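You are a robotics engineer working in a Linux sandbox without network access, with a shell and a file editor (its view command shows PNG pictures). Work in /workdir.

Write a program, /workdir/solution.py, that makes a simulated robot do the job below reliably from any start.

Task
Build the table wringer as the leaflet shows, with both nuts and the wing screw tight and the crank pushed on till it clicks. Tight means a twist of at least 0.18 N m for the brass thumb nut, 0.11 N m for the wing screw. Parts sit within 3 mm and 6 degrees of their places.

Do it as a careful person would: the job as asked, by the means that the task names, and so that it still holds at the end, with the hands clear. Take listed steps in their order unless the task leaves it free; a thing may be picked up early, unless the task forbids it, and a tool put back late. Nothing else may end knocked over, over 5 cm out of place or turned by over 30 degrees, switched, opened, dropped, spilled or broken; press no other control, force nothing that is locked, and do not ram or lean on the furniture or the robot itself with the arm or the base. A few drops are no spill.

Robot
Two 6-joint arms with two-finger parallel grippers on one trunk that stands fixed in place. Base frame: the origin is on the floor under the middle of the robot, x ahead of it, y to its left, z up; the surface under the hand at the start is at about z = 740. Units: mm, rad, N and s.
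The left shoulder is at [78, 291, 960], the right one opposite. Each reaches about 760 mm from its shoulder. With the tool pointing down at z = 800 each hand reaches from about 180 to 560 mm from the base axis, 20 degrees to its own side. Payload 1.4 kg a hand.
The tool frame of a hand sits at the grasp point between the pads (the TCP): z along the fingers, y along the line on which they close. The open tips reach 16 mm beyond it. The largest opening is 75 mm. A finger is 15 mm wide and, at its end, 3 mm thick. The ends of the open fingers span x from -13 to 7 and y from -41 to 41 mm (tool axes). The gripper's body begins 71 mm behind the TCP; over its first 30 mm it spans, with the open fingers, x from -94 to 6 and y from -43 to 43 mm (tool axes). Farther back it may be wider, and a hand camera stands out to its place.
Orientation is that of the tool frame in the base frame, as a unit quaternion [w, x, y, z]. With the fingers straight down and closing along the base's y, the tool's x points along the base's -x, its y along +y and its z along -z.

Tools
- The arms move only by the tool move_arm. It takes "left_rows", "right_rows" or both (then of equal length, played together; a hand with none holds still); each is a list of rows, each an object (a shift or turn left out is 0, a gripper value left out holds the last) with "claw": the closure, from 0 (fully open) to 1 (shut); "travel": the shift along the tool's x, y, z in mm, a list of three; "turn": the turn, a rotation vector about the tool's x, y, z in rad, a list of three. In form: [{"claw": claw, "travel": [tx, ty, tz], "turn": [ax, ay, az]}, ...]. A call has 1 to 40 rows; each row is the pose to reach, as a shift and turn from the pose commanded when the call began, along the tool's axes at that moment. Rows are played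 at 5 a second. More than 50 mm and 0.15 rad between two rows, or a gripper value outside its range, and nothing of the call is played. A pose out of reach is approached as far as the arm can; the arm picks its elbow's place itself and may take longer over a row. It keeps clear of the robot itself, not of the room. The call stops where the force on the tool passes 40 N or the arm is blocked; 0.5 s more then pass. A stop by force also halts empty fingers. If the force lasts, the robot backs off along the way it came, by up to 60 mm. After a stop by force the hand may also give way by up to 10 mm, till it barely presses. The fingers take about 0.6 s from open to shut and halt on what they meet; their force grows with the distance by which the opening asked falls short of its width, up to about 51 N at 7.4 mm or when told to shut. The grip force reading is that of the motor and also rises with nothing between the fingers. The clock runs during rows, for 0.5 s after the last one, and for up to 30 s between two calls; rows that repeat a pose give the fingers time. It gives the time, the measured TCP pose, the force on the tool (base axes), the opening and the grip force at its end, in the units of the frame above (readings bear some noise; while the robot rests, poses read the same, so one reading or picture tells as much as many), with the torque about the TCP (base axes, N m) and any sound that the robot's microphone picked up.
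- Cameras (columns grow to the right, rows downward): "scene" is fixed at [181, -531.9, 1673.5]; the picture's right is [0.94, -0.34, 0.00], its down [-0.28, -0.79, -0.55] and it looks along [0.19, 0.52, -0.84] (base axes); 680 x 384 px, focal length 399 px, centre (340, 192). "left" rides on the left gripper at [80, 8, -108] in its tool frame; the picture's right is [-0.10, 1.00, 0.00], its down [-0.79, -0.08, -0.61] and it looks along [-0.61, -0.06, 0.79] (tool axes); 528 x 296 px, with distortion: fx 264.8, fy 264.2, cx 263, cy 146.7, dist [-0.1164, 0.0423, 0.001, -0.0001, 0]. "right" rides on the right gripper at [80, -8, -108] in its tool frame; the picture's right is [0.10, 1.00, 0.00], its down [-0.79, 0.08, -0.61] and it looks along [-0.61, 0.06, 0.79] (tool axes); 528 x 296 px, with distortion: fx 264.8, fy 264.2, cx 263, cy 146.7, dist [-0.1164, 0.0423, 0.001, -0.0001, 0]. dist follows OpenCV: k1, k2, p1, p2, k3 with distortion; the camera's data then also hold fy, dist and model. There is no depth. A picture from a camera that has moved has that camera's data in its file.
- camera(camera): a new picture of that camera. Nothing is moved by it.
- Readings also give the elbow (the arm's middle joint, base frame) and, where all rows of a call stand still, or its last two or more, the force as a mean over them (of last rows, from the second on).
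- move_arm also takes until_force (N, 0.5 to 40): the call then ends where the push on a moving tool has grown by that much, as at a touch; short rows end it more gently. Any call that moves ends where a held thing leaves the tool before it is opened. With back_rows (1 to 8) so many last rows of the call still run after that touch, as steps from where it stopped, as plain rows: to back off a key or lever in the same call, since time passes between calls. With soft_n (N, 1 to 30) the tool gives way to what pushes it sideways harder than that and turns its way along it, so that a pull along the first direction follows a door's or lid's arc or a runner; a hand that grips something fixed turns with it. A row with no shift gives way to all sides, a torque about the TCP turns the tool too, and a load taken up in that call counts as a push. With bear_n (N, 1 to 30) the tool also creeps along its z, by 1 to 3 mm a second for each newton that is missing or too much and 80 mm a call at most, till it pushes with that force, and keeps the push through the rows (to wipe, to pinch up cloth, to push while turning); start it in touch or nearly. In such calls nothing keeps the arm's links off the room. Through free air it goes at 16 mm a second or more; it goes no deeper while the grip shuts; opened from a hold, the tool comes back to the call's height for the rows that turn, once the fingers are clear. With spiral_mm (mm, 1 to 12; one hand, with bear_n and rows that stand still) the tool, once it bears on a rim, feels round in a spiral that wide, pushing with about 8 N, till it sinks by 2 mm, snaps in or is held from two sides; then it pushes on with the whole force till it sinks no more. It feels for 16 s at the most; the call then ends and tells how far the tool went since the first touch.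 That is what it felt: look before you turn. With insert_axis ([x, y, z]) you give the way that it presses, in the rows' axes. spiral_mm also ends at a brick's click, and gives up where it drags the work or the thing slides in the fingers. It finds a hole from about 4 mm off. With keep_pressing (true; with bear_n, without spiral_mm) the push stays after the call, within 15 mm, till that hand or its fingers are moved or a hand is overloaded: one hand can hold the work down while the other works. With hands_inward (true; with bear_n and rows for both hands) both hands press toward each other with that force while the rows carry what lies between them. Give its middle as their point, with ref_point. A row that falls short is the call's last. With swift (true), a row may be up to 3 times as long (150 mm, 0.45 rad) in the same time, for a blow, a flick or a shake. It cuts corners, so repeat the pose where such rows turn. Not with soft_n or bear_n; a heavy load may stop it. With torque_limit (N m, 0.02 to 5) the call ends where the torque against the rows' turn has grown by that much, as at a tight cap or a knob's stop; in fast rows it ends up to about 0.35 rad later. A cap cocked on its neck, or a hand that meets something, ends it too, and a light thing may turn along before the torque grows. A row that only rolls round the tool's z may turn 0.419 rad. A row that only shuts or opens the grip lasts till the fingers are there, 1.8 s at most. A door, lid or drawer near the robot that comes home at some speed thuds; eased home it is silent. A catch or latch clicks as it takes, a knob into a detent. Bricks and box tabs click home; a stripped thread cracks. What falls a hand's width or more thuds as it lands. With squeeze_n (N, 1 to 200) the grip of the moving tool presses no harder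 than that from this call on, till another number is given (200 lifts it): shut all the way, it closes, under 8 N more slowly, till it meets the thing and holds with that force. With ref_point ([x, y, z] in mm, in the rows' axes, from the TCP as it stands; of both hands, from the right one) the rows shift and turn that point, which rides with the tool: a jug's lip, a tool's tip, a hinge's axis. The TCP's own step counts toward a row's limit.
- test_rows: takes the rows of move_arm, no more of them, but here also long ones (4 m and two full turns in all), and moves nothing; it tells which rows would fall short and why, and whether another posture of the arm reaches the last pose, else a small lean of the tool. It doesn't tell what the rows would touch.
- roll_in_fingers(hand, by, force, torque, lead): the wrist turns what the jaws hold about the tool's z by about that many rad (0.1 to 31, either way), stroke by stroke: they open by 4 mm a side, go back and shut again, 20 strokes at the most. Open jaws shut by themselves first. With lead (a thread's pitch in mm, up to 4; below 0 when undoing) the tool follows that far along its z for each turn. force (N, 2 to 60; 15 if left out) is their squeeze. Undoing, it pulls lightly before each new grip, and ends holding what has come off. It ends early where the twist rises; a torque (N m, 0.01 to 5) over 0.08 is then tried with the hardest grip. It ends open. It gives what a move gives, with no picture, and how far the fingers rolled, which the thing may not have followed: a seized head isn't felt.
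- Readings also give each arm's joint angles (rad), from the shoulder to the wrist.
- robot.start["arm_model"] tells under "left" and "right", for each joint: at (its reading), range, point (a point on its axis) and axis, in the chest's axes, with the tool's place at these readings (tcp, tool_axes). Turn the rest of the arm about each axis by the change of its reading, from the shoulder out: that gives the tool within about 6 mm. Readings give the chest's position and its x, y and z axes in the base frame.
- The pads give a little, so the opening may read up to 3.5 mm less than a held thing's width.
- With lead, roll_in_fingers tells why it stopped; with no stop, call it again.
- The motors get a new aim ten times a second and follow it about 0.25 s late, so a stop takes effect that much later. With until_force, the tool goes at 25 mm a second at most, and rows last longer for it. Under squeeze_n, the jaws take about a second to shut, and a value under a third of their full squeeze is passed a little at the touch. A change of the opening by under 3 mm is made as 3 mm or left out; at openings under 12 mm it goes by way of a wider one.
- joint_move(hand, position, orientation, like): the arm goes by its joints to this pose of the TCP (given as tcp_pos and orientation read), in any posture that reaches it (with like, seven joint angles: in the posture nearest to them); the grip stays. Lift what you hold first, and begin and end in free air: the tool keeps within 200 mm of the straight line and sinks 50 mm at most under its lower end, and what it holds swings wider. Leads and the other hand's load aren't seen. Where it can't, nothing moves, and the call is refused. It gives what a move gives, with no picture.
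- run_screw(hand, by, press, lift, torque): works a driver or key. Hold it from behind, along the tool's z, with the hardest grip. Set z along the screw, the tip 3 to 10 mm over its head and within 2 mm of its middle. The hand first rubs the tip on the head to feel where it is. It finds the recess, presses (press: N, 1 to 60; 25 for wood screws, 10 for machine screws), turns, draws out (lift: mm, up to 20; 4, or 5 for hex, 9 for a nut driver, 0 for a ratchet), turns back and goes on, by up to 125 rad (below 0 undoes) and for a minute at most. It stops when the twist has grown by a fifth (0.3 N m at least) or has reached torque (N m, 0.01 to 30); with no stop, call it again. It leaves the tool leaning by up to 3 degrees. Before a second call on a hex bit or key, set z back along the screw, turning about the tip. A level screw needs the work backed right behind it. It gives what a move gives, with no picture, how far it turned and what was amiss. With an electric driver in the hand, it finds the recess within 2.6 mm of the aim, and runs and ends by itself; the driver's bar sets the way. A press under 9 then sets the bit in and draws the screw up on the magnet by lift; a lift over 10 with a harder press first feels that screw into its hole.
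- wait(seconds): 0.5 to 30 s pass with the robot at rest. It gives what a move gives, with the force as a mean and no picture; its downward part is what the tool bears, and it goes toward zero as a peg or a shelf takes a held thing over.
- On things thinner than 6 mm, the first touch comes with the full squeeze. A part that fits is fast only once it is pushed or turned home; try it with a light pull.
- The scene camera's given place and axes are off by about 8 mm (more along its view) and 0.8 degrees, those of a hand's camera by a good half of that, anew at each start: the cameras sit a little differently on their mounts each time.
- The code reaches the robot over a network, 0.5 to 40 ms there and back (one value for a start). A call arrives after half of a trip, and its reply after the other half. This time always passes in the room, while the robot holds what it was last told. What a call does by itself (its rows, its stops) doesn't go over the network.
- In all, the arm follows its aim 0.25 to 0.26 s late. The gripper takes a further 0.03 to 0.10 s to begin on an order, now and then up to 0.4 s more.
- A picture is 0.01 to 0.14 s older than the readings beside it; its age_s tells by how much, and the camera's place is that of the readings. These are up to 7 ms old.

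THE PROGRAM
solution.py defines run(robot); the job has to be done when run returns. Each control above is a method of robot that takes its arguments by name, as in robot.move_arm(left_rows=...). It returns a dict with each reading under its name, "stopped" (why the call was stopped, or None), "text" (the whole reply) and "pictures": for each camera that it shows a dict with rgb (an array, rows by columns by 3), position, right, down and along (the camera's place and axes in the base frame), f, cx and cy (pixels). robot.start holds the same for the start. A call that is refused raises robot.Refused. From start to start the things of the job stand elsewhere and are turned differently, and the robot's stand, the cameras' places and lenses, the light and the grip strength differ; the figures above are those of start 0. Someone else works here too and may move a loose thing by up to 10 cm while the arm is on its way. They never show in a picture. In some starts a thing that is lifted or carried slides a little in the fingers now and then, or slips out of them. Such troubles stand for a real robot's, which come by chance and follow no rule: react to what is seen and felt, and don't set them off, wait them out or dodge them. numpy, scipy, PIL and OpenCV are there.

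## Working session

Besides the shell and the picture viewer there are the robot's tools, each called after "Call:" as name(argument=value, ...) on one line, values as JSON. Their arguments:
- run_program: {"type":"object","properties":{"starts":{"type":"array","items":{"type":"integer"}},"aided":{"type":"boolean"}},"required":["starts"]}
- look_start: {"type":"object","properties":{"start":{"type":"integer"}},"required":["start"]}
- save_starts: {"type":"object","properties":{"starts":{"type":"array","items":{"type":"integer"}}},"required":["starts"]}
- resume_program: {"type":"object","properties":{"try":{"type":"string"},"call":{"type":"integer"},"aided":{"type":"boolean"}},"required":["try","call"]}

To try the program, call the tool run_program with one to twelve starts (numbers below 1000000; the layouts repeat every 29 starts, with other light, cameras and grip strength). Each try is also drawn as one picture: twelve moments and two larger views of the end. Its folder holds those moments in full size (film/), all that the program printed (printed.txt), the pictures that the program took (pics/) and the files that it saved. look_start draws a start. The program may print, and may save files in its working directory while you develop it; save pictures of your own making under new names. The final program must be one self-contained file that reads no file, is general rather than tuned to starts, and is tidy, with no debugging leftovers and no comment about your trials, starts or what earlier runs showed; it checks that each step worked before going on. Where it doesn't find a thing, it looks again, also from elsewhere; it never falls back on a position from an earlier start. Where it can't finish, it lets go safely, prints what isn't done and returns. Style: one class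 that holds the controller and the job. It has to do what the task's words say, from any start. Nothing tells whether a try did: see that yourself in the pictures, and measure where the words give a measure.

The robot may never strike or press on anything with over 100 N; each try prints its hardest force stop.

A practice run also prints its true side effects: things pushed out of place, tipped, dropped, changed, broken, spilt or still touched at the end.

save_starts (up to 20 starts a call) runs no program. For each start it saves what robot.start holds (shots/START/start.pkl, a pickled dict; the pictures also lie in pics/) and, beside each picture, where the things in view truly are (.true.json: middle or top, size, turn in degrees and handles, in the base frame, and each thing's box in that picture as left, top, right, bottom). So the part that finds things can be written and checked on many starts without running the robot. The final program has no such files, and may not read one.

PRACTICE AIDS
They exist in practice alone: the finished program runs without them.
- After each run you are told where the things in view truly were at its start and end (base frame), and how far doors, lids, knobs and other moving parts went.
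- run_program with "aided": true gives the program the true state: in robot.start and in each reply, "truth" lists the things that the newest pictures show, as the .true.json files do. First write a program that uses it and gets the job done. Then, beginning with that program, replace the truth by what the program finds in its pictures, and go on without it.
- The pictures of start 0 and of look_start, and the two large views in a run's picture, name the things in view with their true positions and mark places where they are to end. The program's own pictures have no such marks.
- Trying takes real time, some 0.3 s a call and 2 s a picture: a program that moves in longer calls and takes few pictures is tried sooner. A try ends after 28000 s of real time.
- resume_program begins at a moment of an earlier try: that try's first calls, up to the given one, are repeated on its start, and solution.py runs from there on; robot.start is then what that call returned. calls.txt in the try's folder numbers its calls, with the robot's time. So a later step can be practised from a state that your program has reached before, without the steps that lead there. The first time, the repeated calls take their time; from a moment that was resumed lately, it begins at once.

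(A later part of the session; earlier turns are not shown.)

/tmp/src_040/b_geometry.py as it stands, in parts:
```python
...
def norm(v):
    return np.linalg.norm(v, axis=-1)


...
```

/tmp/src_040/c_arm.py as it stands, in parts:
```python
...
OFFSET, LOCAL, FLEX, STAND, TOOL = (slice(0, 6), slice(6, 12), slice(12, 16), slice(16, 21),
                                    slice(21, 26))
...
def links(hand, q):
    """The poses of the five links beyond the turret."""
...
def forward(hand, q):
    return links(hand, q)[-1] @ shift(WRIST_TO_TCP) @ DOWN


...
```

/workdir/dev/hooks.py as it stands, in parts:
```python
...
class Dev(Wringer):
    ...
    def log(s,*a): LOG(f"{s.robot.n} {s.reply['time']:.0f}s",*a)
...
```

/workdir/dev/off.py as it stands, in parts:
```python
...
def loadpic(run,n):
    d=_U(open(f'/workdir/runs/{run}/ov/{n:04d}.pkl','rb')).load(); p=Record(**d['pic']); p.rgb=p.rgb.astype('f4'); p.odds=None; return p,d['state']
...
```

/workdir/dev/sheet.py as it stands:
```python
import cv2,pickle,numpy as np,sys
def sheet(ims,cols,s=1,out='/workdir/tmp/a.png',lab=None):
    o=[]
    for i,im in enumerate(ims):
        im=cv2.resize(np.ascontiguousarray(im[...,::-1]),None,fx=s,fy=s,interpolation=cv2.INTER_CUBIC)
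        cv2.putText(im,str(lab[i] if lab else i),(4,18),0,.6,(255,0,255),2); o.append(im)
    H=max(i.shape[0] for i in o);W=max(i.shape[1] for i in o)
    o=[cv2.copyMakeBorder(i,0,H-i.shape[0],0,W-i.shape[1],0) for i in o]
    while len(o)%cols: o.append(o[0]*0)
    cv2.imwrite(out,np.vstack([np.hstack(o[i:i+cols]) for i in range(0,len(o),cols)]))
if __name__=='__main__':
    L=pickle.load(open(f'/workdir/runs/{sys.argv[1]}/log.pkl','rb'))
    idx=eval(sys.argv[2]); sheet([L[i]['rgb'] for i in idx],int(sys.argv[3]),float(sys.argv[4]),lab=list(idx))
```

```bash
cd /workdir; cat src/m_walk.py; cat dev/lg.sh; cat dev/mix.py
```

```text
    # -- bringing the frame within reach --------------------------------------------------------

    def suits(self, pose):
        """Whether the pan and the rollers, from where they lie, can be brought to a frame at a pose."""
        kept, gaps = (self.things, self.frame), self.gaps_round_frame(pose, WORK_ZONE)
        staying = [thing for thing, gap in zip(self.things, gaps) if gap > 0 and thing is not self.frame]
        self.frame = thing_at("frame", pose)
        self.things = [self.frame] + staying
        try:
            for (spot,), thing in product((STEPS[0], STEPS[2], STEPS[3]), staying):
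                if thing.kind == spot.kind and not (self.movable(thing) and self.pick_cost(thing) > POOR):
                    direct = not self.movable(thing) and self.bearable <= 2 * POOR
                    if max(leg.cost for leg in self.plan(thing, self.seating(spot), direct)) > self.bearable:
                        return False
            return True
        except Setback:
            return False
        finally:
            self.things, self.frame = kept

    def stranded(self, pose):
        """The things that the frame would screen off at a pose; None if it can't be built there."""
        kept, screened = (self.things, self.frame), []
        self.frame = thing_at("frame", pose)
        self.things = [self.frame] + [thing for thing in self.things if thing.kind in FIXTURES]
        try:
            for spot in (spot for step in STEPS for spot in step):
                part = thing_at(spot.kind, pose @ spot.pose)
                self.things.append(part)
                costs = self.rate(part, self.seating(spot)).rated
                if (costs.min() > 5.5 or (spot.kind in THREADS and not self.turning(part, spot))
                        or (spot.kind == "crank" and not self.pushing(part, spot))):
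                    return None
                if spot.kind == "board" and not any(
                        (costs + self.rate(part, place).rated).min() < 9.5 for place in self.perches(part)):
                    return None
                screened += [thing for thing in kept[0] if thing.kind == spot.kind
                             and norm((thing.pose - pose)[:2, 3]) < 330 and not self.handy(thing)]
        finally:
            self.things, self.frame = kept
        return screened if all(map(self.movable, screened)) and self.suits(pose) else None

    @staticmethod
    def movable(thing):
        """Whether a thing may be set down elsewhere; a roller might roll away."""
        return thing.kind in GRIPS and "roller" not in thing.kind

    def gaps_round_frame(self, poses, zone):
        """How far each of the things lies outside a zone of the frame at each of some poses."""
        gaps = []
        for thing in self.things:
            points = apply(thing.pose, thing.model.points)
            points = points[points[:, 2] < TABLE + 60]
            if thing is self.frame or thing.lost or not len(points):
                gaps.append(np.full(poses.shape[:-2], FAR))
            else:
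                points = points[np.unique((points[:, :2] / 15).round(), True, axis=0)[1]]
                gaps.append(outside(apply(inv(poses), points), zone).min(-1))
        return np.stack(gaps, -1)

    def least_gaps(self):
        """How near the frame may come to each thing."""
        return np.minimum(self.gaps_round_frame(self.frame.pose, FOOTPRINT) - 4, 16)

    @staticmethod
    def cheek_tools(poses, end, grips):
        """Tool poses that hold one end of the frame, for each of its poses and each grip."""
        return (poses @ spin("z", (end < 0) * np.pi))[..., None, :, :] @ grips.poses

    def walks(self, stations):
        """Series of swings that end at one of some stations, the cheapest first."""
        fixed = np.array([not self.movable(thing) for thing in self.things])
        least, crowds = self.least_gaps(), self.gaps_round_frame(stations, WORK_ZONE) <= 0
        ends, angles = grid(SIGNS, np.r_[-50:0:5, 5:51:5] * DEG)
        motions = swinging(ends[:, None], angles[:, None], np.linspace(0, 1, 5))
        moves = [k for k in range(len(ends)) if self.swing_grip(ends[k], angles[k])]
        poses, paths = self.frame.pose[None], np.zeros((1, 0), int)
        touched, found = np.zeros((1, len(fixed)), bool), []
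        while len(poses) and paths.shape[1] + 3 < min([walk.cost for walk in found] + [12]):
            node, move = grid(range(len(poses)), range(len(ends)) if paths.size else moves)
            new = poses[node] @ motions[move, -1]
            misses = apart(new, stations)
            ahead = np.float32((~touched * 1.0) @ (crowds * (1 + 50 * fixed)).T + touched.sum(1)[:, None])
            best, miss = np.argsort((misses / 100 + ahead[node]).min(1)), misses.min(1)
            cells = np.c_[new[:, :2, 3] / (8 + 12 * (miss[:, None] > 100)), yaw_of(new) / 0.08]
            best = best[np.sort(np.unique(cells[best].round(), True, axis=0)[1])][:600]
            sweeps = poses[node[best], None] @ motions[move[best]]
            hit = self.gaps_round_frame(sweeps[:, 1:], FOOTPRINT).min(1) < least
            brink = apply_planes(self.table, apply(sweeps, CHEEKS))
            good = ~hit[:, fixed].any(1) & (brink < np.maximum(brink[:, :1] + 3, -25)).all((1, 2))
            tools = [self.cheek_tools(sweeps[good, ::2], ends[move[best[good]], None], grips)
                     for grips in CHEEK_GRIPS]
            tools = shift(0, 0, HEAVE) @ np.concatenate(tools, 2)
            good[good] = np.max([inverse(hand, tools)[1].min(1) for hand in HANDS], (0, 2)) > 0.2
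            best = best[good]
            poses, paths = new[best], np.c_[paths[node[best]], move[best]]
            touched = touched[node[best]] | hit[good]
            there = np.flatnonzero(miss[best] < 40)
            for k, hit in zip(there, self.gaps_round_frame(poses[there], WORK_ZONE) <= 0):
                if not hit[fixed].any():
                    found.append(Record(
                        swings=list(zip(ends[paths[k]], angles[paths[k]])), pose=poses[k],
                        in_way=[self.things[i] for i in np.flatnonzero(touched[k] | hit)],
                        cost=paths.shape[1] + (touched[k] | hit).sum() + miss[best[k]] / 15))
        return sorted(found, key=lambda walk: walk.cost)

    def swing_grip(self, end, angle):
        """The hand, the grip and its width that suit a swing best; None if there is none."""
        poses, choices = self.frame.pose @ swinging(end, angle, np.linspace(0, 1, 5)), []
        for hand, grips in product(HANDS, CHEEK_GRIPS):
            tools = self.cheek_tools(poses, end, grips)
            ends = self.backed(tools[[0, -1]], 60)
            margin = self.reach(hand, np.r_[shift(0, 0, HEAVE) @ tools, ends]).min(0)
            for k in np.flatnonzero(margin > 0.1):
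                opening = min(grips.width + 24, OPEN)
                way = np.array([self.backed(tools[0, k], mm) for mm in (0, 20, 40, 60)])
                gap = min(self.clearance(hand, way, opening, alone=True).min(),
                          self.clearance(hand, tools[:, k], opening, [self.frame], alone=True).min())
                if gap > 4:
                    choices.append((min(margin[k], 0.35) - abs(grips.tilts[k]) / 250 + min(gap, 10) / 50,
                                    hand, inv(poses[0]) @ tools[0, k], grips.width))
        return max(choices, key=lambda choice: choice[0])[1:] if choices else None

    def heave(self, hand, poses, end, grip):
        """Carries one end of the frame along a way, making up for what the arm gives under it."""
        tools = shift(0, 0, HEAVE) @ poses @ grip

        def lag(k):
            miss = (tools[k] - self.tool(hand))[:3, 3]
            tipping = 0.6 * (HEAVE - miss[2]) * end * poses[k, :3, 0]
            return (miss - tipping) * (1, 1, 0)

        if self.move(hand, tools[0], 6, hold=1):
            lead = lag(0)
            if self.move(hand, shift(lead) @ tools, 12):
                self.move(hand, shift(lead + np.clip(lag(-1), -12, 12)) @ tools[-1], 6)

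    def swing(self, end, angle, hand, grip, width):
        """Lifts one end of the frame a little and swings it round the other."""
        opening = min(width + 24, OPEN)
        self.travel(hand, self.backed(self.frame.pose @ grip, 60), opening)
        self.settle(hand)
        if not self.anchor(self.look(hand)):
            self.refind_frame()
            return
        tool = self.frame.pose @ grip
        self.move(hand, self.backed(tool, 16), 12, hold=0)
        self.approach(hand, tool, 2.5, 1)
        self.set_fingers(hand, 0)
        held = inv(self.tool(hand)) @ self.frame.pose
        if width - 4 < self.width(hand) < width + 6:
            self.heave(hand, self.frame.pose @ swinging(end, angle, np.linspace(0, 1, 9)), end, grip)
            rise = self.tool(hand)[2, 3] - tool[2, 3]
            self.play(hand, self.line(self.order[hand], [shift(0, 0, -rise - 6) @ self.order[hand]], 4))
        self.relax(hand)
        pose = self.tool(hand) @ held
        self.frame.pose = flat(*pose[:2, 3], yaw_of(pose))
        self.doubt(self.frame, 7, 0.06)
        self.set_fingers(hand, opening)
        self.settle(hand)
        tool = self.truly(hand, self.order[hand])
        self.move(hand, [self.backed(tool, 15), self.backed(tool, 50), self.raised(hand, tool, 90)],
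                  [6, 14, 14])
        if not self.anchor(self.look(hand)):
            self.refind_frame()

    def refind_frame(self):
        """Looks at the frame from elsewhere."""
        points = apply(self.frame.pose, self.frame.model.points[::10])
        for mm in (3, 8, 14, 20, 30):
            self.loosen(self.frame, mm, mm / 200)
            if self.anchor(self.look_at(points)):
                return
        raise Setback("the frame is not where it should be")

    def parking(self, thing, walk):
        """A place where the frame will not come, and from which a thing can be fetched later."""
        sweep, pose = [], self.frame.pose
        for end, angle in walk.swings:
            sweep += list(pose @ swinging(end, angle, np.linspace(0, 1, 5)))
            pose = sweep[-1]
        zones = [(np.array(sweep + [pose]), FOOTPRINT), (pose[None], WORK_ZONE)]
        start, best = self.rate(thing, self.source(thing)), (POOR + 6, None)
        for room, spacing in ((22, 30), (12, 15)):
            poses, gap = self.free_spots(thing, zones, room, spacing)
            xy = apply(poses, thing.model.middle)[:, :2]
            spans = np.min([abs(norm(xy - shoulder(hand)[:2]) - 330) for hand in HANDS], 0)
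            wish = spans + 0.25 * norm(xy - thing.pose[:2, 3]) - 3 * np.minimum(gap, 40)
            for k in np.argsort(wish)[:30]:
                place, kept = self.resting(thing, poses[k]), self.frame.pose
                self.frame.pose = pose
                later = self.rate(thing, place).rated.min()
                self.frame.pose = kept
                cost = min((self.rate(thing, place).rated + start.rated).min(), 6) + later
                best = min(best, (cost, place), key=lambda b: b[0])
                if cost < 1.5:
                    break
            if best[0] < 5:
                break
        return best[1]

    def has_room(self, walk):
        """Whether all that is in the way of a walk can be put elsewhere."""
        kept = [thing.pose for thing in walk.in_way]
        try:
            for thing in walk.in_way:
                place = self.parking(thing, walk)
                if place is None:
                    return False
                thing.pose = place.pose
            return True
        finally:
            for thing, pose in zip(walk.in_way, kept):
                thing.pose = pose

    def next_walk(self):
        """The best walk for the frame, which may be none at all, with the things in its way."""
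        def options():
            gaps = self.gaps_round_frame(self.frame.pose, WORK_ZONE)
            near = [thing for thing, gap in zip(self.things, gaps) if gap <= 0 and self.movable(thing)]
            yield Record(swings=[], pose=self.frame.pose, in_way=near)
            stations = STATIONS[apply_planes(self.table, apply(STATIONS, CHEEKS)).max(1) < -25]
            for _ in range(6):
                walks = self.walks(stations) if len(stations) else []
                for _ in range(5):
                    if walks:
                        yield walks[0]
                        tried = walks[0].pose[None]
                        walks = [walk for walk in walks if apart(tried, walk.pose[None]) > 25]
                        stations = stations[apart(tried, stations)[0] > 50]

        for walk in options():
            screened = self.stranded(walk.pose)
            if screened is not None:
                things = list({id(thing): thing for thing in walk.in_way + screened}.values())
                walk.in_way = sorted(filter(self.handy, things), key=lambda thing: -thing.model.radius)
                if walk.swings:
                    sweep = self.frame.pose @ swinging(*walk.swings[0], np.linspace(0.25, 1, 4))
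                    hit = self.gaps_round_frame(sweep, FOOTPRINT).min(0) < self.least_gaps()
                    things = [self.things[k] for k in np.flatnonzero(hit)]
                if all(any(thing is other for other in walk.in_way) for thing in things):
                    if self.has_room(walk):
                        return walk
        self.bearable += POOR
        raise Setback("no way is found to bring the frame within reach")

    def place_frame(self):
        """Walks the frame, like a cupboard, to where both arms can work on it."""
        for _ in range(16):
            walk = self.next_walk()
            for thing in walk.in_way:
                place = self.parking(thing, walk)
                if place is None:
                    raise Setback(f"there is no room for the {thing.kind}")
                self.set_down(thing, place, place.poses[self.bring(thing, place).last])
            if not walk.swings:
                return
            grip = self.swing_grip(*walk.swings[0])
            if grip:
                self.swing(*walk.swings[0], *grip)
        raise Setback("the frame does not come within reach")

#!/bin/bash
# lg.sh RUN [from-call] [to-call]
grep -v -e "meas .* frame" -e "appr calls" -e "end of stroke" -e "meas .* beam" /workdir/runs/$1/log.txt | awk -v a=${2:-0} -v b=${3:-99999} '($1+0>=a && $1+0<=b) || $1+0==0' | sed -e 's/  */ /g' | cut -c1-${W:-150}
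import sys,cv2,numpy as np,glob
# mix.py run item,item  (item: call number, or fNN for a film picture) -> tmp/a.png
ims=[]; a=sys.argv[1:]
for run,ns in zip(a[::2],a[1::2]):
    for n in ns.split(','):
        ims.append(cv2.imread(glob.glob(f'/workdir/runs/{run}/film/{n[1:]}_*')[0] if n[0]=='f' else f'/workdir/runs/{run}/ov/{int(n):04d}.jpg'))
k=len(ims); c=1 if k==1 else 2 if k<=4 else 3; w=min(1056,1500//c); h=w*592//1056
def fit(i):
    s=min(w/i.shape[1],h/i.shape[0]); j=cv2.resize(i,None,fx=s,fy=s,interpolation=cv2.INTER_AREA)[:h,:w]; o=np.zeros((h,w,3),'u1'); o[:j.shape[0],:j.shape[1]]=j; return o
ims=[fit(i) for i in ims]
while len(ims)%c: ims.append(0*ims[0])
cv2.imwrite('/workdir/tmp/a.png',np.vstack([np.hstack(ims[i:i+c]) for i in range(0,len(ims),c)]))
```

```bash
cd /workdir; W=170 dev/lg.sh 041_start160 215 275 | grep -v -E "Traceback|File|\^|~|^ " | head -70; ls runs/041_start160/ov | tr '\n' ' ' | cut -c1-700; ls runs/041_start160/film
```

```text
217 350s creep to 112.0 True 0.7,0.9,123.5 -0.3,0.6,120.5 -0.8,0.1,117.6 -0.8,-0.0,116.0 -0.7,-0.1,114.1 -0.9,-0.8,112.1 F [3.8, -0.2, 3.2]
222 356s creep to 70.0 True 0.5,-0.1,77.5 0.5,-0.1,74.3 0.8,-0.1,71.9 0.6,-0.2,69.8 F [-0.9, 0.0, 2.7]
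225 359s GAUGE 225 bearing [-0.1 1.5 2.9] True 0.90/26 0.85/27 0.68/32 0.56/47 0.48/55 [ 0.7 -0.2 180. ]
225 359s CK bearing cpu 84 rss 360
225 359s INSTALL bearing [-100. 0. 58.]
225 359s PLAN bearing left cost 2.7 tilt -20 lean 0 at [ 0. 0. 15.] [230.9 477.3 740. ] -> [400. -60. 740.] cpu 0.3
225 359s PLAN bearing left cost 5.8 tilt 0 lean 0 at [ 0. 0. 15.] [400. -60. 740.] -> [365.5 74.7 838. ] cpu 0.3
228 367s meas 228 bearing share 0.00 n 84 sur 0 BAD [-0. -0. 0.] [-0. 0. -0.1]
228 367s meas 228 bearing share 0.00 n 83 sur 0 BAD [ 0. -0.1 0. ] [-0. 0. -0.4]
228 367s SETBACK the bearing is not where it was
228 367s RECOVER
230 370s meas 230 bearing share 0.99 n 142 sur 0 [-0. 0. -0.2] [-0. 0. 0.]
230 370s INSTALL bearing [-100. 0. 58.]
230 370s PLAN bearing left cost 5.3 tilt 0 lean 0 at [ 0. 0. 15.] [249.8 401.4 740. ] -> [365.4 74.8 838. ] cpu 0.0
233 375s meas 233 bearing share 0.91 n 113 sur 0 [ 0.9 -0.5 0.1] [-0. -0. -0.1]
237 380s shut 24.4 [-3.1, -1.3, 2.6]
239 382s load 239 bearing share 0.92 n 97 w 24.4 [ 0.2 -0. 0.2] [ 0.4 -2. -0.1]
240 388s ARRIVAL left [ 21. -15.5 -0.2]
241 388s load 241 bearing share 0.92 n 99 w 24.4 [-0.3 -0. 0.1] [ 0.3 -0.5 0.1]
244 393s > move_arm | stopped in row 5 (left hand): the force on the tool changed by as much as was asked; the commanded pose now lies on the row's line, as far along as 
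246 411s FEEL False [ -1.3 14. 159.2] [ -5. 12. 159.] [7.8, -3.6, 9.7]
247 412s > move_arm | stops so far: 1, the hardest at 41 N stopped in row 6 (left hand): the force on the tool passed its limit at 41 N (the readings are from after the s
248 415s > move_arm | stops so far: 2, the hardest at 51 N stopped in row 9 (left hand): the force on the tool passed its limit at 51 N (the readings are from after the s
250 417s > move_arm | stops so far: 3, the hardest at 51 N stopped in row 4 (left hand): the force on the tool passed its limit at 48 N (the readings are from after the s
252 435s FEEL False [ -1. 13.5 157.1] [ -6.7 17.5 158.4] [6.5, -5.7, 10.0]
253 437s > move_arm | stops so far: 4, the hardest at 51 N stopped in row 6 (left hand): the force on the tool passed its limit at 41 N (the readings are from after the s
254 440s > move_arm | stops so far: 5, the hardest at 51 N stopped in row 9 (left hand): the force on the tool passed its limit at 46 N (the readings are from after the s
256 443s > move_arm | stops so far: 6, the hardest at 51 N stopped in row 5 (left hand): the force on the tool passed its limit at 45 N (the readings are from after the s
258 461s > move_arm | the left tool went since the first touch: [-1.1, 10.4, -39.9] stops so far: 6, the hardest at 51 N stopped in row 1 (left hand): it sank and bears a
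258 461s FEEL False [ -3.7 17.1 156.6] [ 0.8 26.8 118.5] [0.5, -2.7, 2.5]
262 466s load 262 bearing share 0.94 n 90 w 24.4 [-0.3 -0.1 0.1] [-0.1 -0.6 0. ]
272 476s creep to 112.0 False 4.2,5.8,129.6 2.6,3.3,125.4 2.4,3.0,125.3 2.2,5.2,124.5 2.8,2.0,124.5 2.6,6.8,123.3 F [-10.7, 21.3, 19.3]
274 481s > move_arm | the left tool went since the first touch: [-1.8, 2.5, -1.5] stops so far: 7, the hardest at 51 N stopped in row 1 (left hand): the force on the tool
274 481s FEEL False [ 2.6 6.8 123.3] [ 6.7 18. 124.9] [-8.7, 8.9, 0.7]
<run_path>.Setback: the place of the bearing is out of reach

0012.jpg 0012.pkl 0014.jpg 0014.pkl 0016.jpg 0016.pkl 0018.jpg 0018.pkl 0020.jpg 0020.pkl 0022.jpg 0022.pkl 0024.jpg 0024.pkl 0026.jpg 0026.pkl 0029.jpg 0029.pkl 0031.jpg 0031.pkl 0033.jpg 0033.pkl 0035.jpg 0035.pkl 0037.jpg 0037.pkl 0039.jpg 0039.pkl 0041.jpg 0041.pkl 0043.jpg 0043.pkl 0048.jpg 0048.pkl 0054.jpg 0054.pkl 0056.jpg 0056.pkl 0061.jpg 0061.pkl 0064.jpg 0064.pkl 0070.jpg 0070.pkl 0073.jpg 0073.pkl 0078.jpg 0078.pkl 0081.jpg 0081.pkl 0088.jpg 0088.pkl 0090.jpg 0090.pkl 0095.jpg 0095.pkl 0101.jpg 0101.pkl 0113.jpg 0113.pkl 0115.jpg 0115.pkl 0127.jpg 0127.pkl 0130.jpg 0130.pkl 0137.jpg 0137.pkl 0139.jpg 0139.pkl 0145.jpg 0145.pkl 0156.jpg 0156.pkl 0173.jpg 0173.pkl 0186.jpg 0186.pk
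00_0s.png
01_26s.png
02_50s.png
03_112s.png
04_148s.png
05_188s.png
06_234s.png
07_295s.png
08_366s.png
09_461s.png
10_575s.png
11_703s.png
```

```bash
cd /workdir; ls runs/041_start160/ov/*.jpg | tail -22 | xargs -n1 basename | tr '\n' ' '; grep -n -E "^(240|241|242|243|244|245|246|247|248)\b" runs/041_start160/calls.txt | cut -c1-600; python3 dev/mix.py 041_start160 241,262,f09,f10
```

```text
0295.jpg 0298.jpg 0301.jpg 0304.jpg 0307.jpg 0314.jpg 0316.jpg 0321.jpg 0334.jpg 0338.jpg 0340.jpg 0343.jpg 0346.jpg 0348.jpg 0350.jpg 0352.jpg 0354.jpg 0357.jpg 0359.jpg 0362.jpg 0367.jpg 0376.jpg 240:240 387.7 s move_arm
241:241 387.7 s camera
242:242 389.7 s move_arm
243:243 391.1 s move_arm
244:244 392.7 s move_arm
245:245 393.9 s move_arm
246:246 410.6 s move_arm
247:247 412.5 s move_arm
248:248 414.6 s move_arm
```

View /workdir/tmp/a.png

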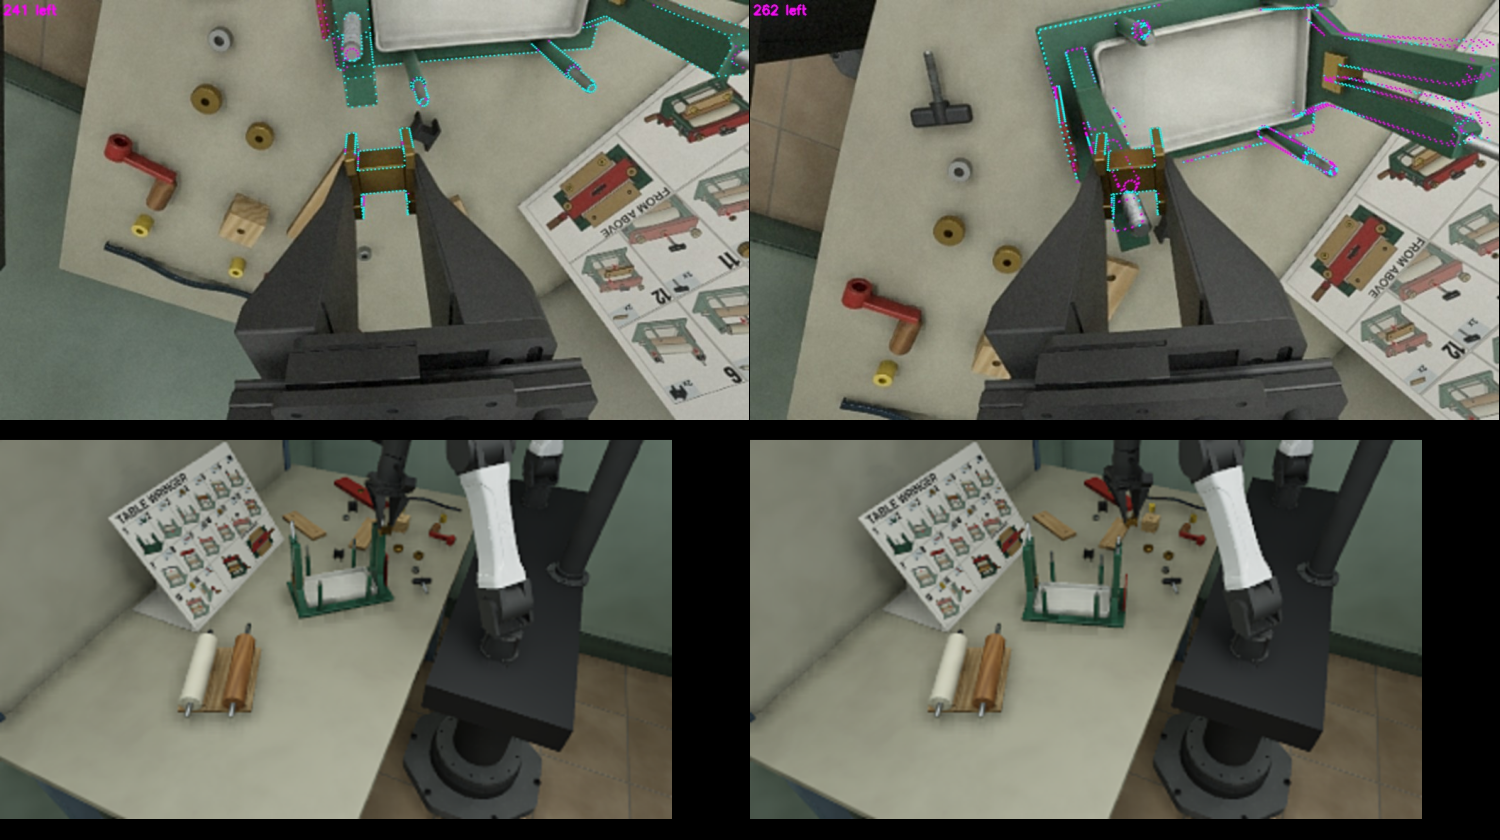

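```bash
cd /workdir; cat dev/hooks.py | head -150; cat dev/off.py
```

```text
# development hooks, appended to the concatenated source
import pickle as _pk, time as _t, os as _os, traceback as _tb, glob as _glob
np.set_printoptions(suppress=True,precision=1,linewidth=200)
class _Count:
    def __init__(s,r,n): s._r=r; s.n=n; s.Refused=r.Refused; s.start=r.start; s.truth=None
    def __getattr__(s,k):
        f=getattr(s._r,k)
        def g(**a):
            s.n+=1; r=f(**a); s.truth=r.get('truth') or s.truth; return r
        return g
class _P(_pk.Pickler):
    def persistent_id(s,o):
        if isinstance(o,Record):
            for k,m in SHAPES.items():
                if o is m: return k
            for i,st in enumerate(STEPS):
                for j,m in enumerate(st):
                    if o is m: return (i,j)
class _U(_pk.Unpickler):
    def persistent_load(s,k): return SHAPES[k] if isinstance(k,str) else STEPS[k[0]][k[1]]
def LOG(*a):
    with open('log.txt','a') as f: print(*a,file=f)
def dd(T): v=untwist(T); return f'{v[:3]} {v[3:]/DEG}'
class Dev(Wringer):
    def __init__(s,robot,ck=None):
        s.npic=0; s.last=None
        if ck:
            s.__dict__.update(_U(open(ck,'rb')).load()); s.robot=_Count(robot,s.n); s.npic=0; s.__dict__.setdefault('clicked',False); s.__dict__.setdefault('bearable',POOR); s.__dict__.setdefault('mishaps',{h:[] for h in HANDS})
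            for t in s.things: t.__dict__.setdefault('sits',bool(t.seat)); t.__dict__.setdefault('unsure',False); t.__dict__.setdefault('snags',0)
            s.__dict__.setdefault('jolted',set())
        else: super().__init__(_Count(robot,0))
        s.t0=_t.process_time()
    def log(s,*a): LOG(f"{s.robot.n} {s.reply['time']:.0f}s",*a)
    def ck(s,name):
        s.n=s.robot.n; d={k:v for k,v in s.__dict__.items() if k not in('robot','last')}; d['reply']={k:v for k,v in s.reply.items() if k not in('pictures',)}
        _P(open(f'ck{s.n:04d}_{name}.pkl','wb')).dump(d); s.log('CK',name,f'cpu {_t.process_time()-s.t0:.0f} rss {__import__("resource").getrusage(0).ru_maxrss//1024}')
    def call(s,c,**a):
        r=super().call(c,**a); t=r['text'].split('head pan')[0]
        if r['stopped'] or c!='move_arm' or 'reach' in t or 'hear' in t or 'sound' in t.lower(): s.log('  >',c,'|',' '.join(l for l in t.split('\n') if not l.startswith(('left_','right_','chest','time:','left j','right j')))[:260])
        return r
    def flush(s):
        pic=s.last
        if pic is None: return
        s.last=None; im=cv2.resize((255*(pic.rgb/255.)**.8).astype('u1'),None,fx=2,fy=2,interpolation=cv2.INTER_CUBIC)
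        for f in pic.fits:
            if f.count:
                for u,ok in zip(f.uv,f.edges.found): cv2.circle(im,tuple((((u+.5)*2-.5)*16).astype(int)),12,(0,255,255) if ok else (255,0,255),-1,cv2.LINE_AA,4)
        cv2.putText(im,f'{pic.n} {pic.hand}',(4,20),0,.6,(255,0,255),2); _os.makedirs('ov',exist_ok=True); cv2.imwrite(f'ov/{pic.n:04d}.jpg',im[...,::-1],[1,90])
        _P(open(f'ov/{pic.n:04d}.pkl','wb')).dump(dict(pic={**{k:v for k,v in vars(pic).items() if k not in('odds','fits','rgb')},'rgb':pic.rgb.astype('u1')},state=pic.state))
    def snap(s): 
        import copy
        return dict(things=[copy.copy(t) for t in s.things],errors=copy.deepcopy(s.errors),cov=s.cov.astype('f4'),mount=s.mount,seen_at=dict(s.seen_at),truth=s.robot.truth)
    def look(s,h):
        s.flush(); p=super().look(h); p.fits=[]; p.n=s.robot.n; p.state=s.snap(); s.last=p; return p
    def note(s,pic,f):
        if f.count: f.uv=project(pic,apply(f.T,f.edges.points)); pic.fits.append(f)
    def measure(s,pic,th,*a,**k):
        T0=inv(s.eye(pic))@th.pose; f=super().measure(pic,th,*a,**k); s.note(pic,f)
        if s.table is not None: s.log(f'  meas {pic.n} {th.kind} share {f.share:.2f} n {f.count:.0f} sur {f.surprise:.0f} {"" if f.good else "BAD"}',dd(inv(T0)@f.T))
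        return f
    def check_load(s,h,pic,*a,**k):
        th=s.load[h]; g=th.gripped; f=super().check_load(h,pic,*a,**k); s.note(pic,f); s.log(f'  load {pic.n} {th.kind} share {f.share:.2f} n {f.count:.0f} w {s.width(h)}',dd(th.held@inv(g))); return f
    def plan(s,th,goal,*a,**k):
        t=_t.process_time(); L=super().plan(th,goal,*a,**k); g=GRIPS[th.kind]
        for l in L:
            k=norm((g.poses-l.grip).reshape(-1,16)).argmin(); s.log(f'PLAN {th.kind} {l.hand} cost {l.cost:.1f} tilt {g.tilts[k]} lean {g.leans[k]} at',apply(l.grip,[0,0,9]),l.start.pose[:3,3],'->',l.end.poses[l.last][:3,3],f'cpu {_t.process_time()-t:.1f}')
        return L
    def approach(s,h,T,*a,**k):
        n=s.robot.n; r=super().approach(h,T,*a,**k); s.log(f'  appr calls {s.robot.n-n} miss',(s.tool(h)-T)[:3,3],'F',s.reply[h+'_force']); return r
    def route(s,h,g,*a,**k):
        t=_t.process_time(); r=super().route(h,g,*a,**k); t=_t.process_time()-t
        if t>1 or r is None: s.log(f'  route cpu {t:.1f} rows',None if r is None else len(r))
        return r
    def go(s,h,g,*a,**k):
        super().go(h,g,*a,**k); m=(s.reading(h)-s.order[h])[:3,3]
        if norm(m[:2])>7 or abs(m[2])>10: s.log('  ARRIVAL',h,m)
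    def tug(s,th):
        h,T=s.rough_hold(th); p=th.pose[:3,3].copy(); s.log('TUG',th.kind,h,p,'z',(100*T[:3,2]).round(),'y',(100*T[:3,1]).round(),'reach',round(float(s.reach(h,T)),3)); super().tug(th); s.log('  tugged to',th.pose[:3,3])
    def swing(s,e,a,h,g,w):
        want=s.frame.pose@swinging(e,a,1.); s.log('SWING',e,round(a/DEG),h,w,dd(g)); super().swing(e,a,h,g,w); s.log('  frame',s.frame.pose[:2,3],round(yaw_of(s.frame.pose)/DEG),'miss',dd(inv(want)@s.frame.pose)); s.ck('swing')
    def walks(s,*b):
        W=super().walks(*b); s.log('walks',len(W),*[(round(float(w.cost),1),[(int(e),round(a/DEG)) for e,a in w.swings],[t.kind for t in w.in_way],w.pose[:2,3].round(),round(yaw_of(w.pose)/DEG)) for w in W[:1]]); return W
    def move(s,h,*a,**k):
        r=super().move(h,*a,**k)
        if getattr(s,'verb',0): s.log('    mv',dd(inv(s.order[h])@s.reading(h)),'dz',round((s.reading(h)-s.order[h])[2,3],1),'F',s.reply[h+'_force'],s.reply[h+'_torque'],s.width(h))
        return r
    def gauge(s,pic,th,hs):
        global seek
        o=seek; F=[]
        def sk(*a,**k): F.append(o(*a,**k)); return F[-1]
        seek=sk; h=super().gauge(pic,th,hs); seek=o
        f=max(F,key=lambda f:f.share*(f.count>=12)); s.note(pic,f)
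        s.log(f'  GAUGE {pic.n} {th.kind}',*h,' '.join(f'{f.share:.2f}/{f.count:.0f}' for f in F[:5]),untwist(inv(s.frame.pose@th.seat.pose)@s.eye(pic)@f.T)[3:]/DEG); return h
    def advance(s,leg,*a,**k):
        r=super().advance(leg,*a,**k); s.trace=getattr(s,'trace',[])+[s.offset(leg)]; return r
    def creep(s,leg,ax,mm,*a,**k):
        s.trace=[s.offset(leg)]; r=super().creep(leg,ax,mm,*a,**k); s.log(f'  creep to {mm:.1f}',r,' '.join('%.1f,%.1f,%.1f'%tuple(o) for o in s.trace[:1]+s.trace[1:][-5:]),'F',s.reply[leg.hand+'_force']); return r
    def feel(s,leg,*a,**k): o=s.offset(leg); r=super().feel(leg,*a,**k); s.log('  FEEL',r,o,s.offset(leg),s.reply[leg.hand+'_force']); return r
    def recover(s):
        if any(s.load.values()) or any(t.lost for t in s.things): s.log('RECOVER')
        super().recover()
    def set_fingers(s,h,o,**k):
        if k.get('squeeze_n')==200: s.log('    end of stroke tq',s.reply[h+'_torque'][2],'F',s.reply[h+'_force'],s.width(h))
        super().set_fingers(h,o,**k)
        if o==0 and not k: s.log('  shut',s.width(h),s.reply[h+'_force'])
    def install(s,sp):
        s.log('INSTALL',sp.kind,sp.pose[:3,3])
        try: super().install(sp)
        except Setback as e: s.log('SETBACK',e); raise
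        s.ck(sp.kind.replace(' ','')); s.done=getattr(s,'done',0)+1
    def job(s,upto=99):
        if s.frame is None: s.learn_cameras(); s.survey(); s.ck('survey')
        if not any(t.seat for t in s.things): s.persist(s.place_frame); s.ck('placed')
        L=[sp for st in STEPS for sp in st]; n=sum(bool(t.seat) for t in s.things)
        for sp in L[n-getattr(s,'redo',0):upto]: s.persist(s.install,sp)
        s.log('DONE'); s.withdraw(); print('BUILT')
    def next_walk(s):
        t=_t.process_time()
        try: return super().next_walk()
        finally: s.log(f'next_walk cpu {_t.process_time()-t:.0f}')
    def dump(s):
        for t in s.things: s.log('   ',t.kind,apply(t.pose,t.model.middle),round(yaw_of(t.pose)/DEG),'lost' if t.lost else '')
def run(robot):
    ck=None
    if robot.start['time']>0: ck=min(CK,key=lambda f:abs(_U(open(f,'rb')).load()['reply']['time']-robot.start['time']))
    assert ck or robot.start['time']==0
    s=Dev(robot,ck)
    try: script(s)
    except Exception: LOG(_tb.format_exc()); print('CRASH',_tb.format_exc().strip().split(chr(10))[-1]); s.ck('crash')
    s.flush()
"""offline helpers"""
import sys,pickle,glob,time,json; sys.path.insert(0,'/workdir/dev')
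exec(''.join(open(f).read() for f in sorted(glob.glob('/workdir/src/[a-y]*.py'))))
from sheet import sheet
np.set_printoptions(suppress=True,precision=2,linewidth=200)
def qpose(r,h):
    w,x,y,z=r[h+'_orientation']; T=shift(r[h+'_tcp_pos']); T[:3,:3]=Rotation.from_quat([x,y,z,w]).as_matrix(); return T
def blank():
    return Wringer(Record(start={k:v for h in HANDS for k,v in ((h+'_tcp_pos',PARKED[h][:3,3]),(h+'_orientation',np.roll(Rotation.from_matrix(PARKED[h][:3,:3]).as_quat(),1)),(h+'_width',75))}))
def offline(L,fing=None):
    s=blank()
    P=[]
    for h in HANDS:
        S=[p for p in L if p['cam']==h]
        m=np.array([inv(qpose(p['read'],h))@picture(p).given for p in S]); s.given[h]=m[0]@twist(np.median(untwist(inv(m[0])@m),0))
        s.mount[h],q=fit_mount(h,[(picture(p),p['read'][h+'_width']) for p in S[:8]])
    for p in L:
        if p['cam']=='scene': P.append(None); continue
        h=p['cam']; pic=picture(p); pic.hand=h; pic.q=inverse(h,pic.given@inv(s.given[h]))[0]; pic.hidden=hand_mask(pic,s.mount[h],p['read'][h+'_width']); pic.tag=p['tag']; pic.raw=p; P.append(pic)
    return s,P
def draw(pic,items,s=3,box=None,gam=.7,mask=False):
    im=(255*(pic.rgb/255.)**gam).astype('u1')
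    if mask: im[cv2.morphologyEx(pic.hidden.astype('u1'),cv2.MORPH_GRADIENT,np.ones((2,2)))>0]=(0,255,0)
    im=cv2.resize(im,None,fx=s,fy=s,interpolation=cv2.INTER_CUBIC)
    for i,(M,T) in enumerate(items):
        E=visible_edges(pic,M,T,[o for j,o in enumerate(items) if j!=i])
        for u in E.pixels: cv2.circle(im,tuple((((u+.5)*s-.5)*16).astype(int)),int(5*s),(255,0,255) if i%2==0 else (0,255,255),-1,cv2.LINE_AA,4)
    if box is not None: im=im[int(max(box[1],0)*s):int(box[3]*s),int(max(box[0],0)*s):int(box[2]*s)]
    return im
def crop(pic,M,T,size=330,others=()):
    u=project(pic,apply(T,M.corners)); a=np.clip(u.min(0)-8,0,[510,280]); b=np.clip(u.max(0)+8,a+10,[528,296]); im=draw(pic,[(M,T),*others],4,(*a,*b)); s=size/max(im.shape[:2]); return cv2.resize(im,None,fx=s,fy=s,interpolation=cv2.INTER_AREA)
exec(open('/workdir/dev/hooks.py').read().split('class Dev')[0].replace('precision=1','precision=2'))
def loadck(pat):
    s=Wringer.__new__(Wringer); s.__dict__.update(_U(open(glob.glob('/workdir/runs/'+pat+'*')[0],'rb')).load()); s.__dict__.setdefault('mishaps',{h:[] for h in HANDS}); s.__dict__.setdefault('jolted',set()); [t.__dict__.setdefault('snags',0) for t in s.things]; return s
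def loadpic(run,n):
    d=_U(open(f'/workdir/runs/{run}/ov/{n:04d}.pkl','rb')).load(); p=Record(**d['pic']); p.rgb=p.rgb.astype('f4'); p.odds=None; return p,d['state']
def allpics(run): return [loadpic(run,int(f[-8:-4]))[0] for f in sorted(glob.glob(f'/workdir/runs/{run}/ov/*.pkl'))]
```

```bash
cd /workdir; export OMP_NUM_THREADS=1; cat > tmp/q1.py <<'E'
exec(open('/workdir/dev/off.py').read())
import os
for n in (239,241,262,295,298,301,304,307,314,316,321):
    if not os.path.exists(f'runs/041_start160/ov/{n:04d}.pkl'): continue
    p,st=loadpic('041_start160',n)
    F=links(p.hand,p.q)
    print(n,p.hand,p.q,'tcp',forward(p.hand,p.q)[:3,3],'elbow',F[1][:3,3],'wrist',F[2][:3,3])
E
python3 tmp/q1.py; grep -E "^(24[0-9]|25[0-9]|31[0-9]|32[0-9]) " runs/041_start160/log.txt | cut -c1-330 | head -40; ls runs/041_start160
```

```text
239 left [ 0.63  0.1   2.39  0.55 -0.02  0.59] tcp [261.98 412.3  821.82] elbow [  97.35  326.98 1222.71] wrist [ 256.38  441.83 1064.13]
241 left [-0.67  0.66  0.88  1.42 -0.03 -0.22] tcp [396.97  39.01 993.34] elbow [ 202.03  187.13 1168.9 ] wrist [ 392.03   36.13 1237.63]
262 left [-0.76  0.68  1.05  1.43  0.18 -0.21] tcp [369.84  57.19 950.32] elbow [ 194.73  171.   1164.85] wrist [ 376.3    -2.85 1185.67]
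295 right [ 0.61  0.64  1.19  1.18  0.42 -1.16] tcp [360.6   36.65 956.95] elbow [ 205.53 -198.66 1171.99] wrist [ 412.49  -54.55 1166.98]
298 right [ 0.83  0.7   1.08  0.78 -0.07  1.35] tcp [481.13  79.23 967.34] elbow [ 187.92 -160.4  1162.53] wrist [ 358.24   25.49 1170.31]
301 right [ 0.69  0.96  0.8   0.88  0.43 -1.42] tcp [440.44 154.22 941.05] elbow [ 242.   -150.11 1112.11] wrist [ 436.45   10.02 1125.32]
304 left [-0.46  0.74  0.96  1.33 -0.05 -0.31] tcp [451.65 109.39 940.84] elbow [ 236.42  211.66 1155.6 ] wrist [ 460.44   99.48 1184.91]
307 left [ 0.65  0.14  2.43  0.47 -0.03  0.56] tcp [258.47 413.98 806.47] elbow [ 104.37  333.41 1221.6 ] wrist [ 251.    443.82 1048.58]
314 left [ 0.64  0.09  2.39  0.55 -0.02  0.57] tcp [260.92 416.51 823.62] elbow [  94.99  326.31 1222.93] wrist [ 252.78  444.95 1065.93]
316 left [-0.67  0.68  0.84  1.42 -0.03 -0.22] tcp [404.3   35.34 992.26] elbow [ 206.37  184.83 1165.08] wrist [ 396.49   35.24 1236.49]
321 left [-0.67  0.6   1.13  1.33 -0.03 -0.22] tcp [374.12  56.08 953.36] elbow [ 192.63  194.36 1177.55] wrist [ 389.37   37.65 1196.54]
240 388s   ARRIVAL left [ 21.  -15.5  -0.2]
241 388s   meas 241 frame share 0.88 n 356 sur 4  [-0.7  1.6  0.6] [0.1 0.2 0.2]
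241 388s   load 241 bearing share 0.92 n 99 w 24.4 [-0.3 -0.   0.1] [ 0.3 -0.5  0.1]
244 393s   > move_arm | stopped in row 5 (left hand): the force on the tool changed by as much as was asked; the commanded pose now lies on the row's line, as far along as the tool got
246 411s   FEEL False [ -1.3  14.  159.2] [ -5.  12. 159.] [7.8, -3.6, 9.7]
247 412s   > move_arm | stops so far: 1, the hardest at 41 N stopped in row 6 (left hand): the force on the tool passed its limit at 41 N (the readings are from after the stop); the commanded pose is now the measured one
248 415s   > move_arm | stops so far: 2, the hardest at 51 N stopped in row 9 (left hand): the force on the tool passed its limit at 51 N (the readings are from after the stop); the commanded pose is now the measured one
250 417s   > move_arm | stops so far: 3, the hardest at 51 N stopped in row 4 (left hand): the force on the tool passed its limit at 48 N (the readings are from after the stop); the commanded pose is now the measured one
252 435s   FEEL False [ -1.   13.5 157.1] [ -6.7  17.5 158.4] [6.5, -5.7, 10.0]
253 437s   > move_arm | stops so far: 4, the hardest at 51 N stopped in row 6 (left hand): the force on the tool passed its limit at 41 N (the readings are from after the stop); the commanded pose is now the measured one
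254 440s   > move_arm | stops so far: 5, the hardest at 51 N stopped in row 9 (left hand): the force on the tool passed its limit at 46 N (the readings are from after the stop); the commanded pose is now the measured one
256 443s   > move_arm | stops so far: 6, the hardest at 51 N stopped in row 5 (left hand): the force on the tool passed its limit at 45 N (the readings are from after the stop); the commanded pose is now the measured one
258 461s   > move_arm | the left tool went since the first touch: [-1.1, 10.4, -39.9] stops so far: 6, the hardest at 51 N stopped in row 1 (left hand): it sank and bears again, or is held from two sides; the commanded pose is now the measured one
258 461s   FEEL False [ -3.7  17.1 156.6] [  0.8  26.8 118.5] [0.5, -2.7, 2.5]
311 558s   appr calls 3 miss [-0.   0.1  0.4] F [0.9, 1.7, 0.3]
312 559s   shut 24.8 [-3.5, -4.0, 3.7]
314 561s   load 314 bearing share 0.93 n 104 w 24.8 [-0.1 -0.   0.5] [-0.  -2.2  0.2]
315 567s   ARRIVAL left [ 25.3 -16.8  -0.8]
316 567s   meas 316 frame share 0.12 n 49 sur 2 BAD [17.8 46.  -0. ] [ 0.  -0.   2.2]
316 567s   load 316 bearing share 0.94 n 105 w 24.8 [-0.6 -0.1  0.4] [-0.  -0.5  0.2]
321 574s   meas 321 frame share 0.11 n 261 sur 2 BAD [-0.  45.8  0.1] [-0.  -0.   5.3]
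321 574s   meas 321 frame share 0.06 n 235 sur 2 BAD [-3.7 53.5 -0.2] [0.  0.1 5.1]
321 574s   load 321 bearing share 0.92 n 97 w 24.8 [-0.6 -0.1  0.6] [-0.1 -0.6  0.2]
327 580s   creep to 112.0 True 0.2,0.7,128.9 0.2,0.5,121.4 -0.0,0.3,119.9 0.4,-0.4,117.9 0.1,1.6,113.8 -0.1,1.0,112.0 F [3.9, -3.5, 1.9]
calls.txt
ck0044_survey.pkl
ck0113_swing.pkl
ck0127_placed.pkl
ck0127_swing.pkl
ck0186_pan.pkl
ck0225_bearing.pkl
ck0376_crash.pkl
film
film.png
log.txt
ov
pics
printed.txt
solution.py
```

```bash
cd /workdir; export OMP_NUM_THREADS=1; cat > tmp/q1.py <<'E'
exec(open('/workdir/dev/off.py').read())
import os,re
np.set_printoptions(precision=3)
p,st=loadpic('041_start160',241); print(st['errors']['left'])
rows=[]
for run in sorted(glob.glob('runs/0[34][0-9]_*')):
    if int(run[5:8])<38: continue
    r=run[5:]
    if not os.path.exists(run+'/log.txt'): continue
    for l in open(run+'/log.txt'):
        m=re.match(r'(\d+) \d+s\s+ARRIVAL (\w+) \[(.*)\]',l)
        if not m: continue
        n=int(m[1])+1; v=np.array(m[3].split(),float)
        if not os.path.exists(f'{run}/ov/{n:04d}.pkl'): continue
        p,st=loadpic(r,n)
        if p.hand!=m[2]: continue
        e=st['errors'][p.hand]
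        rows.append((np.linalg.norm(v),r,n,p.hand,v,p.q,e[OFFSET]+e[LOCAL]))
rows.sort(key=lambda r:-r[0])
for r in rows[:28]: print(round(r[0],1),*r[1:])
print(len(rows))
E
python3 tmp/q1.py; grep -h -i "at its end" runs/04*/log.txt | cut -c1-260 | head
```

```text
[ 0.     0.002 -0.011  0.106  0.027  0.036 -0.     0.    -0.    -0.    -0.     0.     0.     0.002  0.012  0.021  7.819  2.335 -6.942 -0.004 -0.009 -0.783  0.421 -0.105 -0.003 -0.   ]
30.4 041_start160 316 left [ 25.3 -16.8  -0.8] [-0.667  0.681  0.843  1.416 -0.027 -0.217] [-0.001  0.003 -0.011  0.105  0.026  0.036]
26.1 041_start160 241 left [ 21.  -15.5  -0.2] [-0.672  0.658  0.877  1.421 -0.026 -0.22 ] [-0.     0.002 -0.011  0.106  0.026  0.036]
24.3 041_start160 285 left [ 0.  22.9  8.1] [0.646 0.074 2.362 0.558 0.045 0.54 ] [-0.     0.003 -0.011  0.104  0.027  0.035]
15.1 041_start156 311 left [-11.2   6.2  -8.1] [-0.647  0.008  1.85   0.758  0.049  1.419] [-0.011 -0.004 -0.004  0.024  0.039  0.049]
15.1 041_start157 501 left [ -7.3   6.6 -11.5] [-0.95   0.848  0.781  0.984  0.11  -1.474] [ 0.018  0.001  0.     0.018 -0.048  0.034]
14.6 041_start160 73 right [ -6.5   6.5 -11.3] [-0.029  0.741  1.679  0.063 -0.34  -0.274] [ 0.015 -0.     0.002 -0.011  0.008 -0.092]
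13.7 041_start161 513 right [-12.1  -4.   -5. ] [ 0.743  0.911  1.327  0.145 -0.09  -0.178] [-0.006  0.009  0.009  0.022 -0.032  0.039]
13.4 041_start157 494 left [-12.7  -4.1   0.5] [-0.168  1.041  0.914  1.19   0.022 -1.771] [ 0.018  0.002  0.001  0.018 -0.047  0.034]
13.3 041_start158 783 left [11.5 -6.4  1.9] [-1.163  1.278  0.589  1.088  0.36  -1.96 ] [ 0.009 -0.001 -0.002  0.03  -0.049 -0.016]
13.1 041_start155 1202 left [-1.2 13.   0.4] [-0.183  1.13   0.856  1.054 -0.669 -1.343] [ 0.006 -0.002 -0.003 -0.011  0.01  -0.012]
12.8 041_start157 556 left [-4.   9.  -8.2] [-0.863  0.836  0.7    1.071  0.092  1.599] [ 0.019 -0.    -0.002  0.02  -0.048  0.034]
12.2 041_start156 365 left [-3.2  7.4 -9.2] [-0.49   0.08   1.785  0.788 -0.151  1.3  ] [-0.01  -0.004 -0.005  0.025  0.039  0.049]
12.1 041_start155 83 right [-9.2 -3.3 -7.2] [-0.114  0.772  1.451  0.759 -0.295 -0.994] [ 0.004  0.002 -0.009 -0.019  0.011  0.072]
12.1 041_start161 338 left [-8.8  3.  -7.8] [-0.494 -0.05   1.868  1.049  0.098 -1.852] [-0.003 -0.     0.001 -0.004 -0.035 -0.015]
12.1 041_start161 287 left [-9.   6.5 -4.7] [-0.252 -0.179  2.026  0.801 -0.114  1.102] [-0.003 -0.     0.001 -0.005 -0.035 -0.015]
11.7 041_start157 125 right [-9.2  2.8 -6.7] [-0.781  0.838  1.43   0.691  0.749  1.165] [ 0.006 -0.009 -0.014 -0.064 -0.018  0.015]
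11.6 041_start155 1244 left [-7.3 -2.7 -8.6] [-0.373 -0.486  2.608  0.535  0.16   1.379] [ 0.004 -0.001 -0.004 -0.011  0.01  -0.013]
11.5 041_start158 375 left [-4.7  5.2 -9.1] [-0.163  0.113  1.715  0.838 -0.227  0.8  ] [ 0.01   0.002 -0.002  0.028 -0.047 -0.016]
11.3 041_start155 683 right [  3.3  -2.5 -10.5] [ 1.033  0.748  0.725  1.174 -0.064 -0.162] [ 0.004  0.001 -0.009 -0.018  0.013  0.073]
10.8 041_start158 326 left [-4.   6.5 -7.6] [-0.194  0.258  1.525  1.081 -0.243  0.757] [ 0.01   0.001 -0.002  0.028 -0.048 -0.016]
10.2 041_start144 77 right [-5.2  7.1 -5.1] [-0.219  1.055  0.913  0.964 -0.251 -0.768] [-0.003 -0.005 -0.005 -0.005  0.014 -0.012]
8.9 041_start160 16 left [ 8.   3.8 -1.1] [ 0.485  0.154  1.471  1.471 -0.009  0.993] [0. 0. 0. 0. 0. 0.]
8.9 041_start156 855 right [6.5 5.7 2. ] [-0.014  0.611  1.901 -0.031 -0.271 -0.423] [ 0.001  0.01   0.002  0.012 -0.002  0.075]
8.7 041_start149 544 right [-3.1 -7.9 -2. ] [1.044 1.177 0.731 0.798 0.256 0.492] [-0.011 -0.002  0.002 -0.021  0.02  -0.019]
8.6 041_start158 63 right [7.  1.1 4.9] [1.015 0.958 1.114 0.758 0.208 0.578] [-0.002 -0.002 -0.001 -0.001 -0.008 -0.003]
8.6 041_start157 665 left [6.7 3.6 4. ] [-0.741  0.727  0.823  0.733  0.021 -0.035] [ 0.019 -0.001 -0.002  0.021 -0.048  0.034]
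8.5 041_start155 323 right [-8.  -1.4  2.6] [ 1.19   0.682  1.494  0.251 -0.322  0.924] [ 0.005  0.002 -0.009 -0.019  0.012  0.072]
8.4 041_start161 1039 left [8.1 0.1 2.2] [-0.913  1.092  0.855  0.685 -0.009  1.017] [-0.002 -0.003  0.001 -0.005 -0.036 -0.015]
35
482 851s   > move_arm | left hand out of reach, approached as far as the arm can: row 5 (row 5: joint 4 at its end (1 is at the shoulder); short by 8.0 mm and 0.0 rad) stops so far: 3, the hardest at 46 N
277 484s   > move_arm | left hand out of reach, approached as far as the arm can: row 2 (row 2: joint 4 at its end (1 is at the shoulder); short by 9.0 mm and 0.0 rad) stops so far: 7, the hardest at 51 N
278 485s   > move_arm | left hand out of reach, approached as far as the arm can: row 2 (row 2: joint 4 at its end (1 is at the shoulder); short by 10.0 mm and 0.0 rad) stops so far: 7, the hardest at 51 N
279 486s   > move_arm | left hand out of reach, approached as far as the arm can: row 1 (row 1: joint 4 at its end (1 is at the shoulder); short by 14.0 mm and 0.0 rad) stops so far: 7, the hardest at 51 N
```

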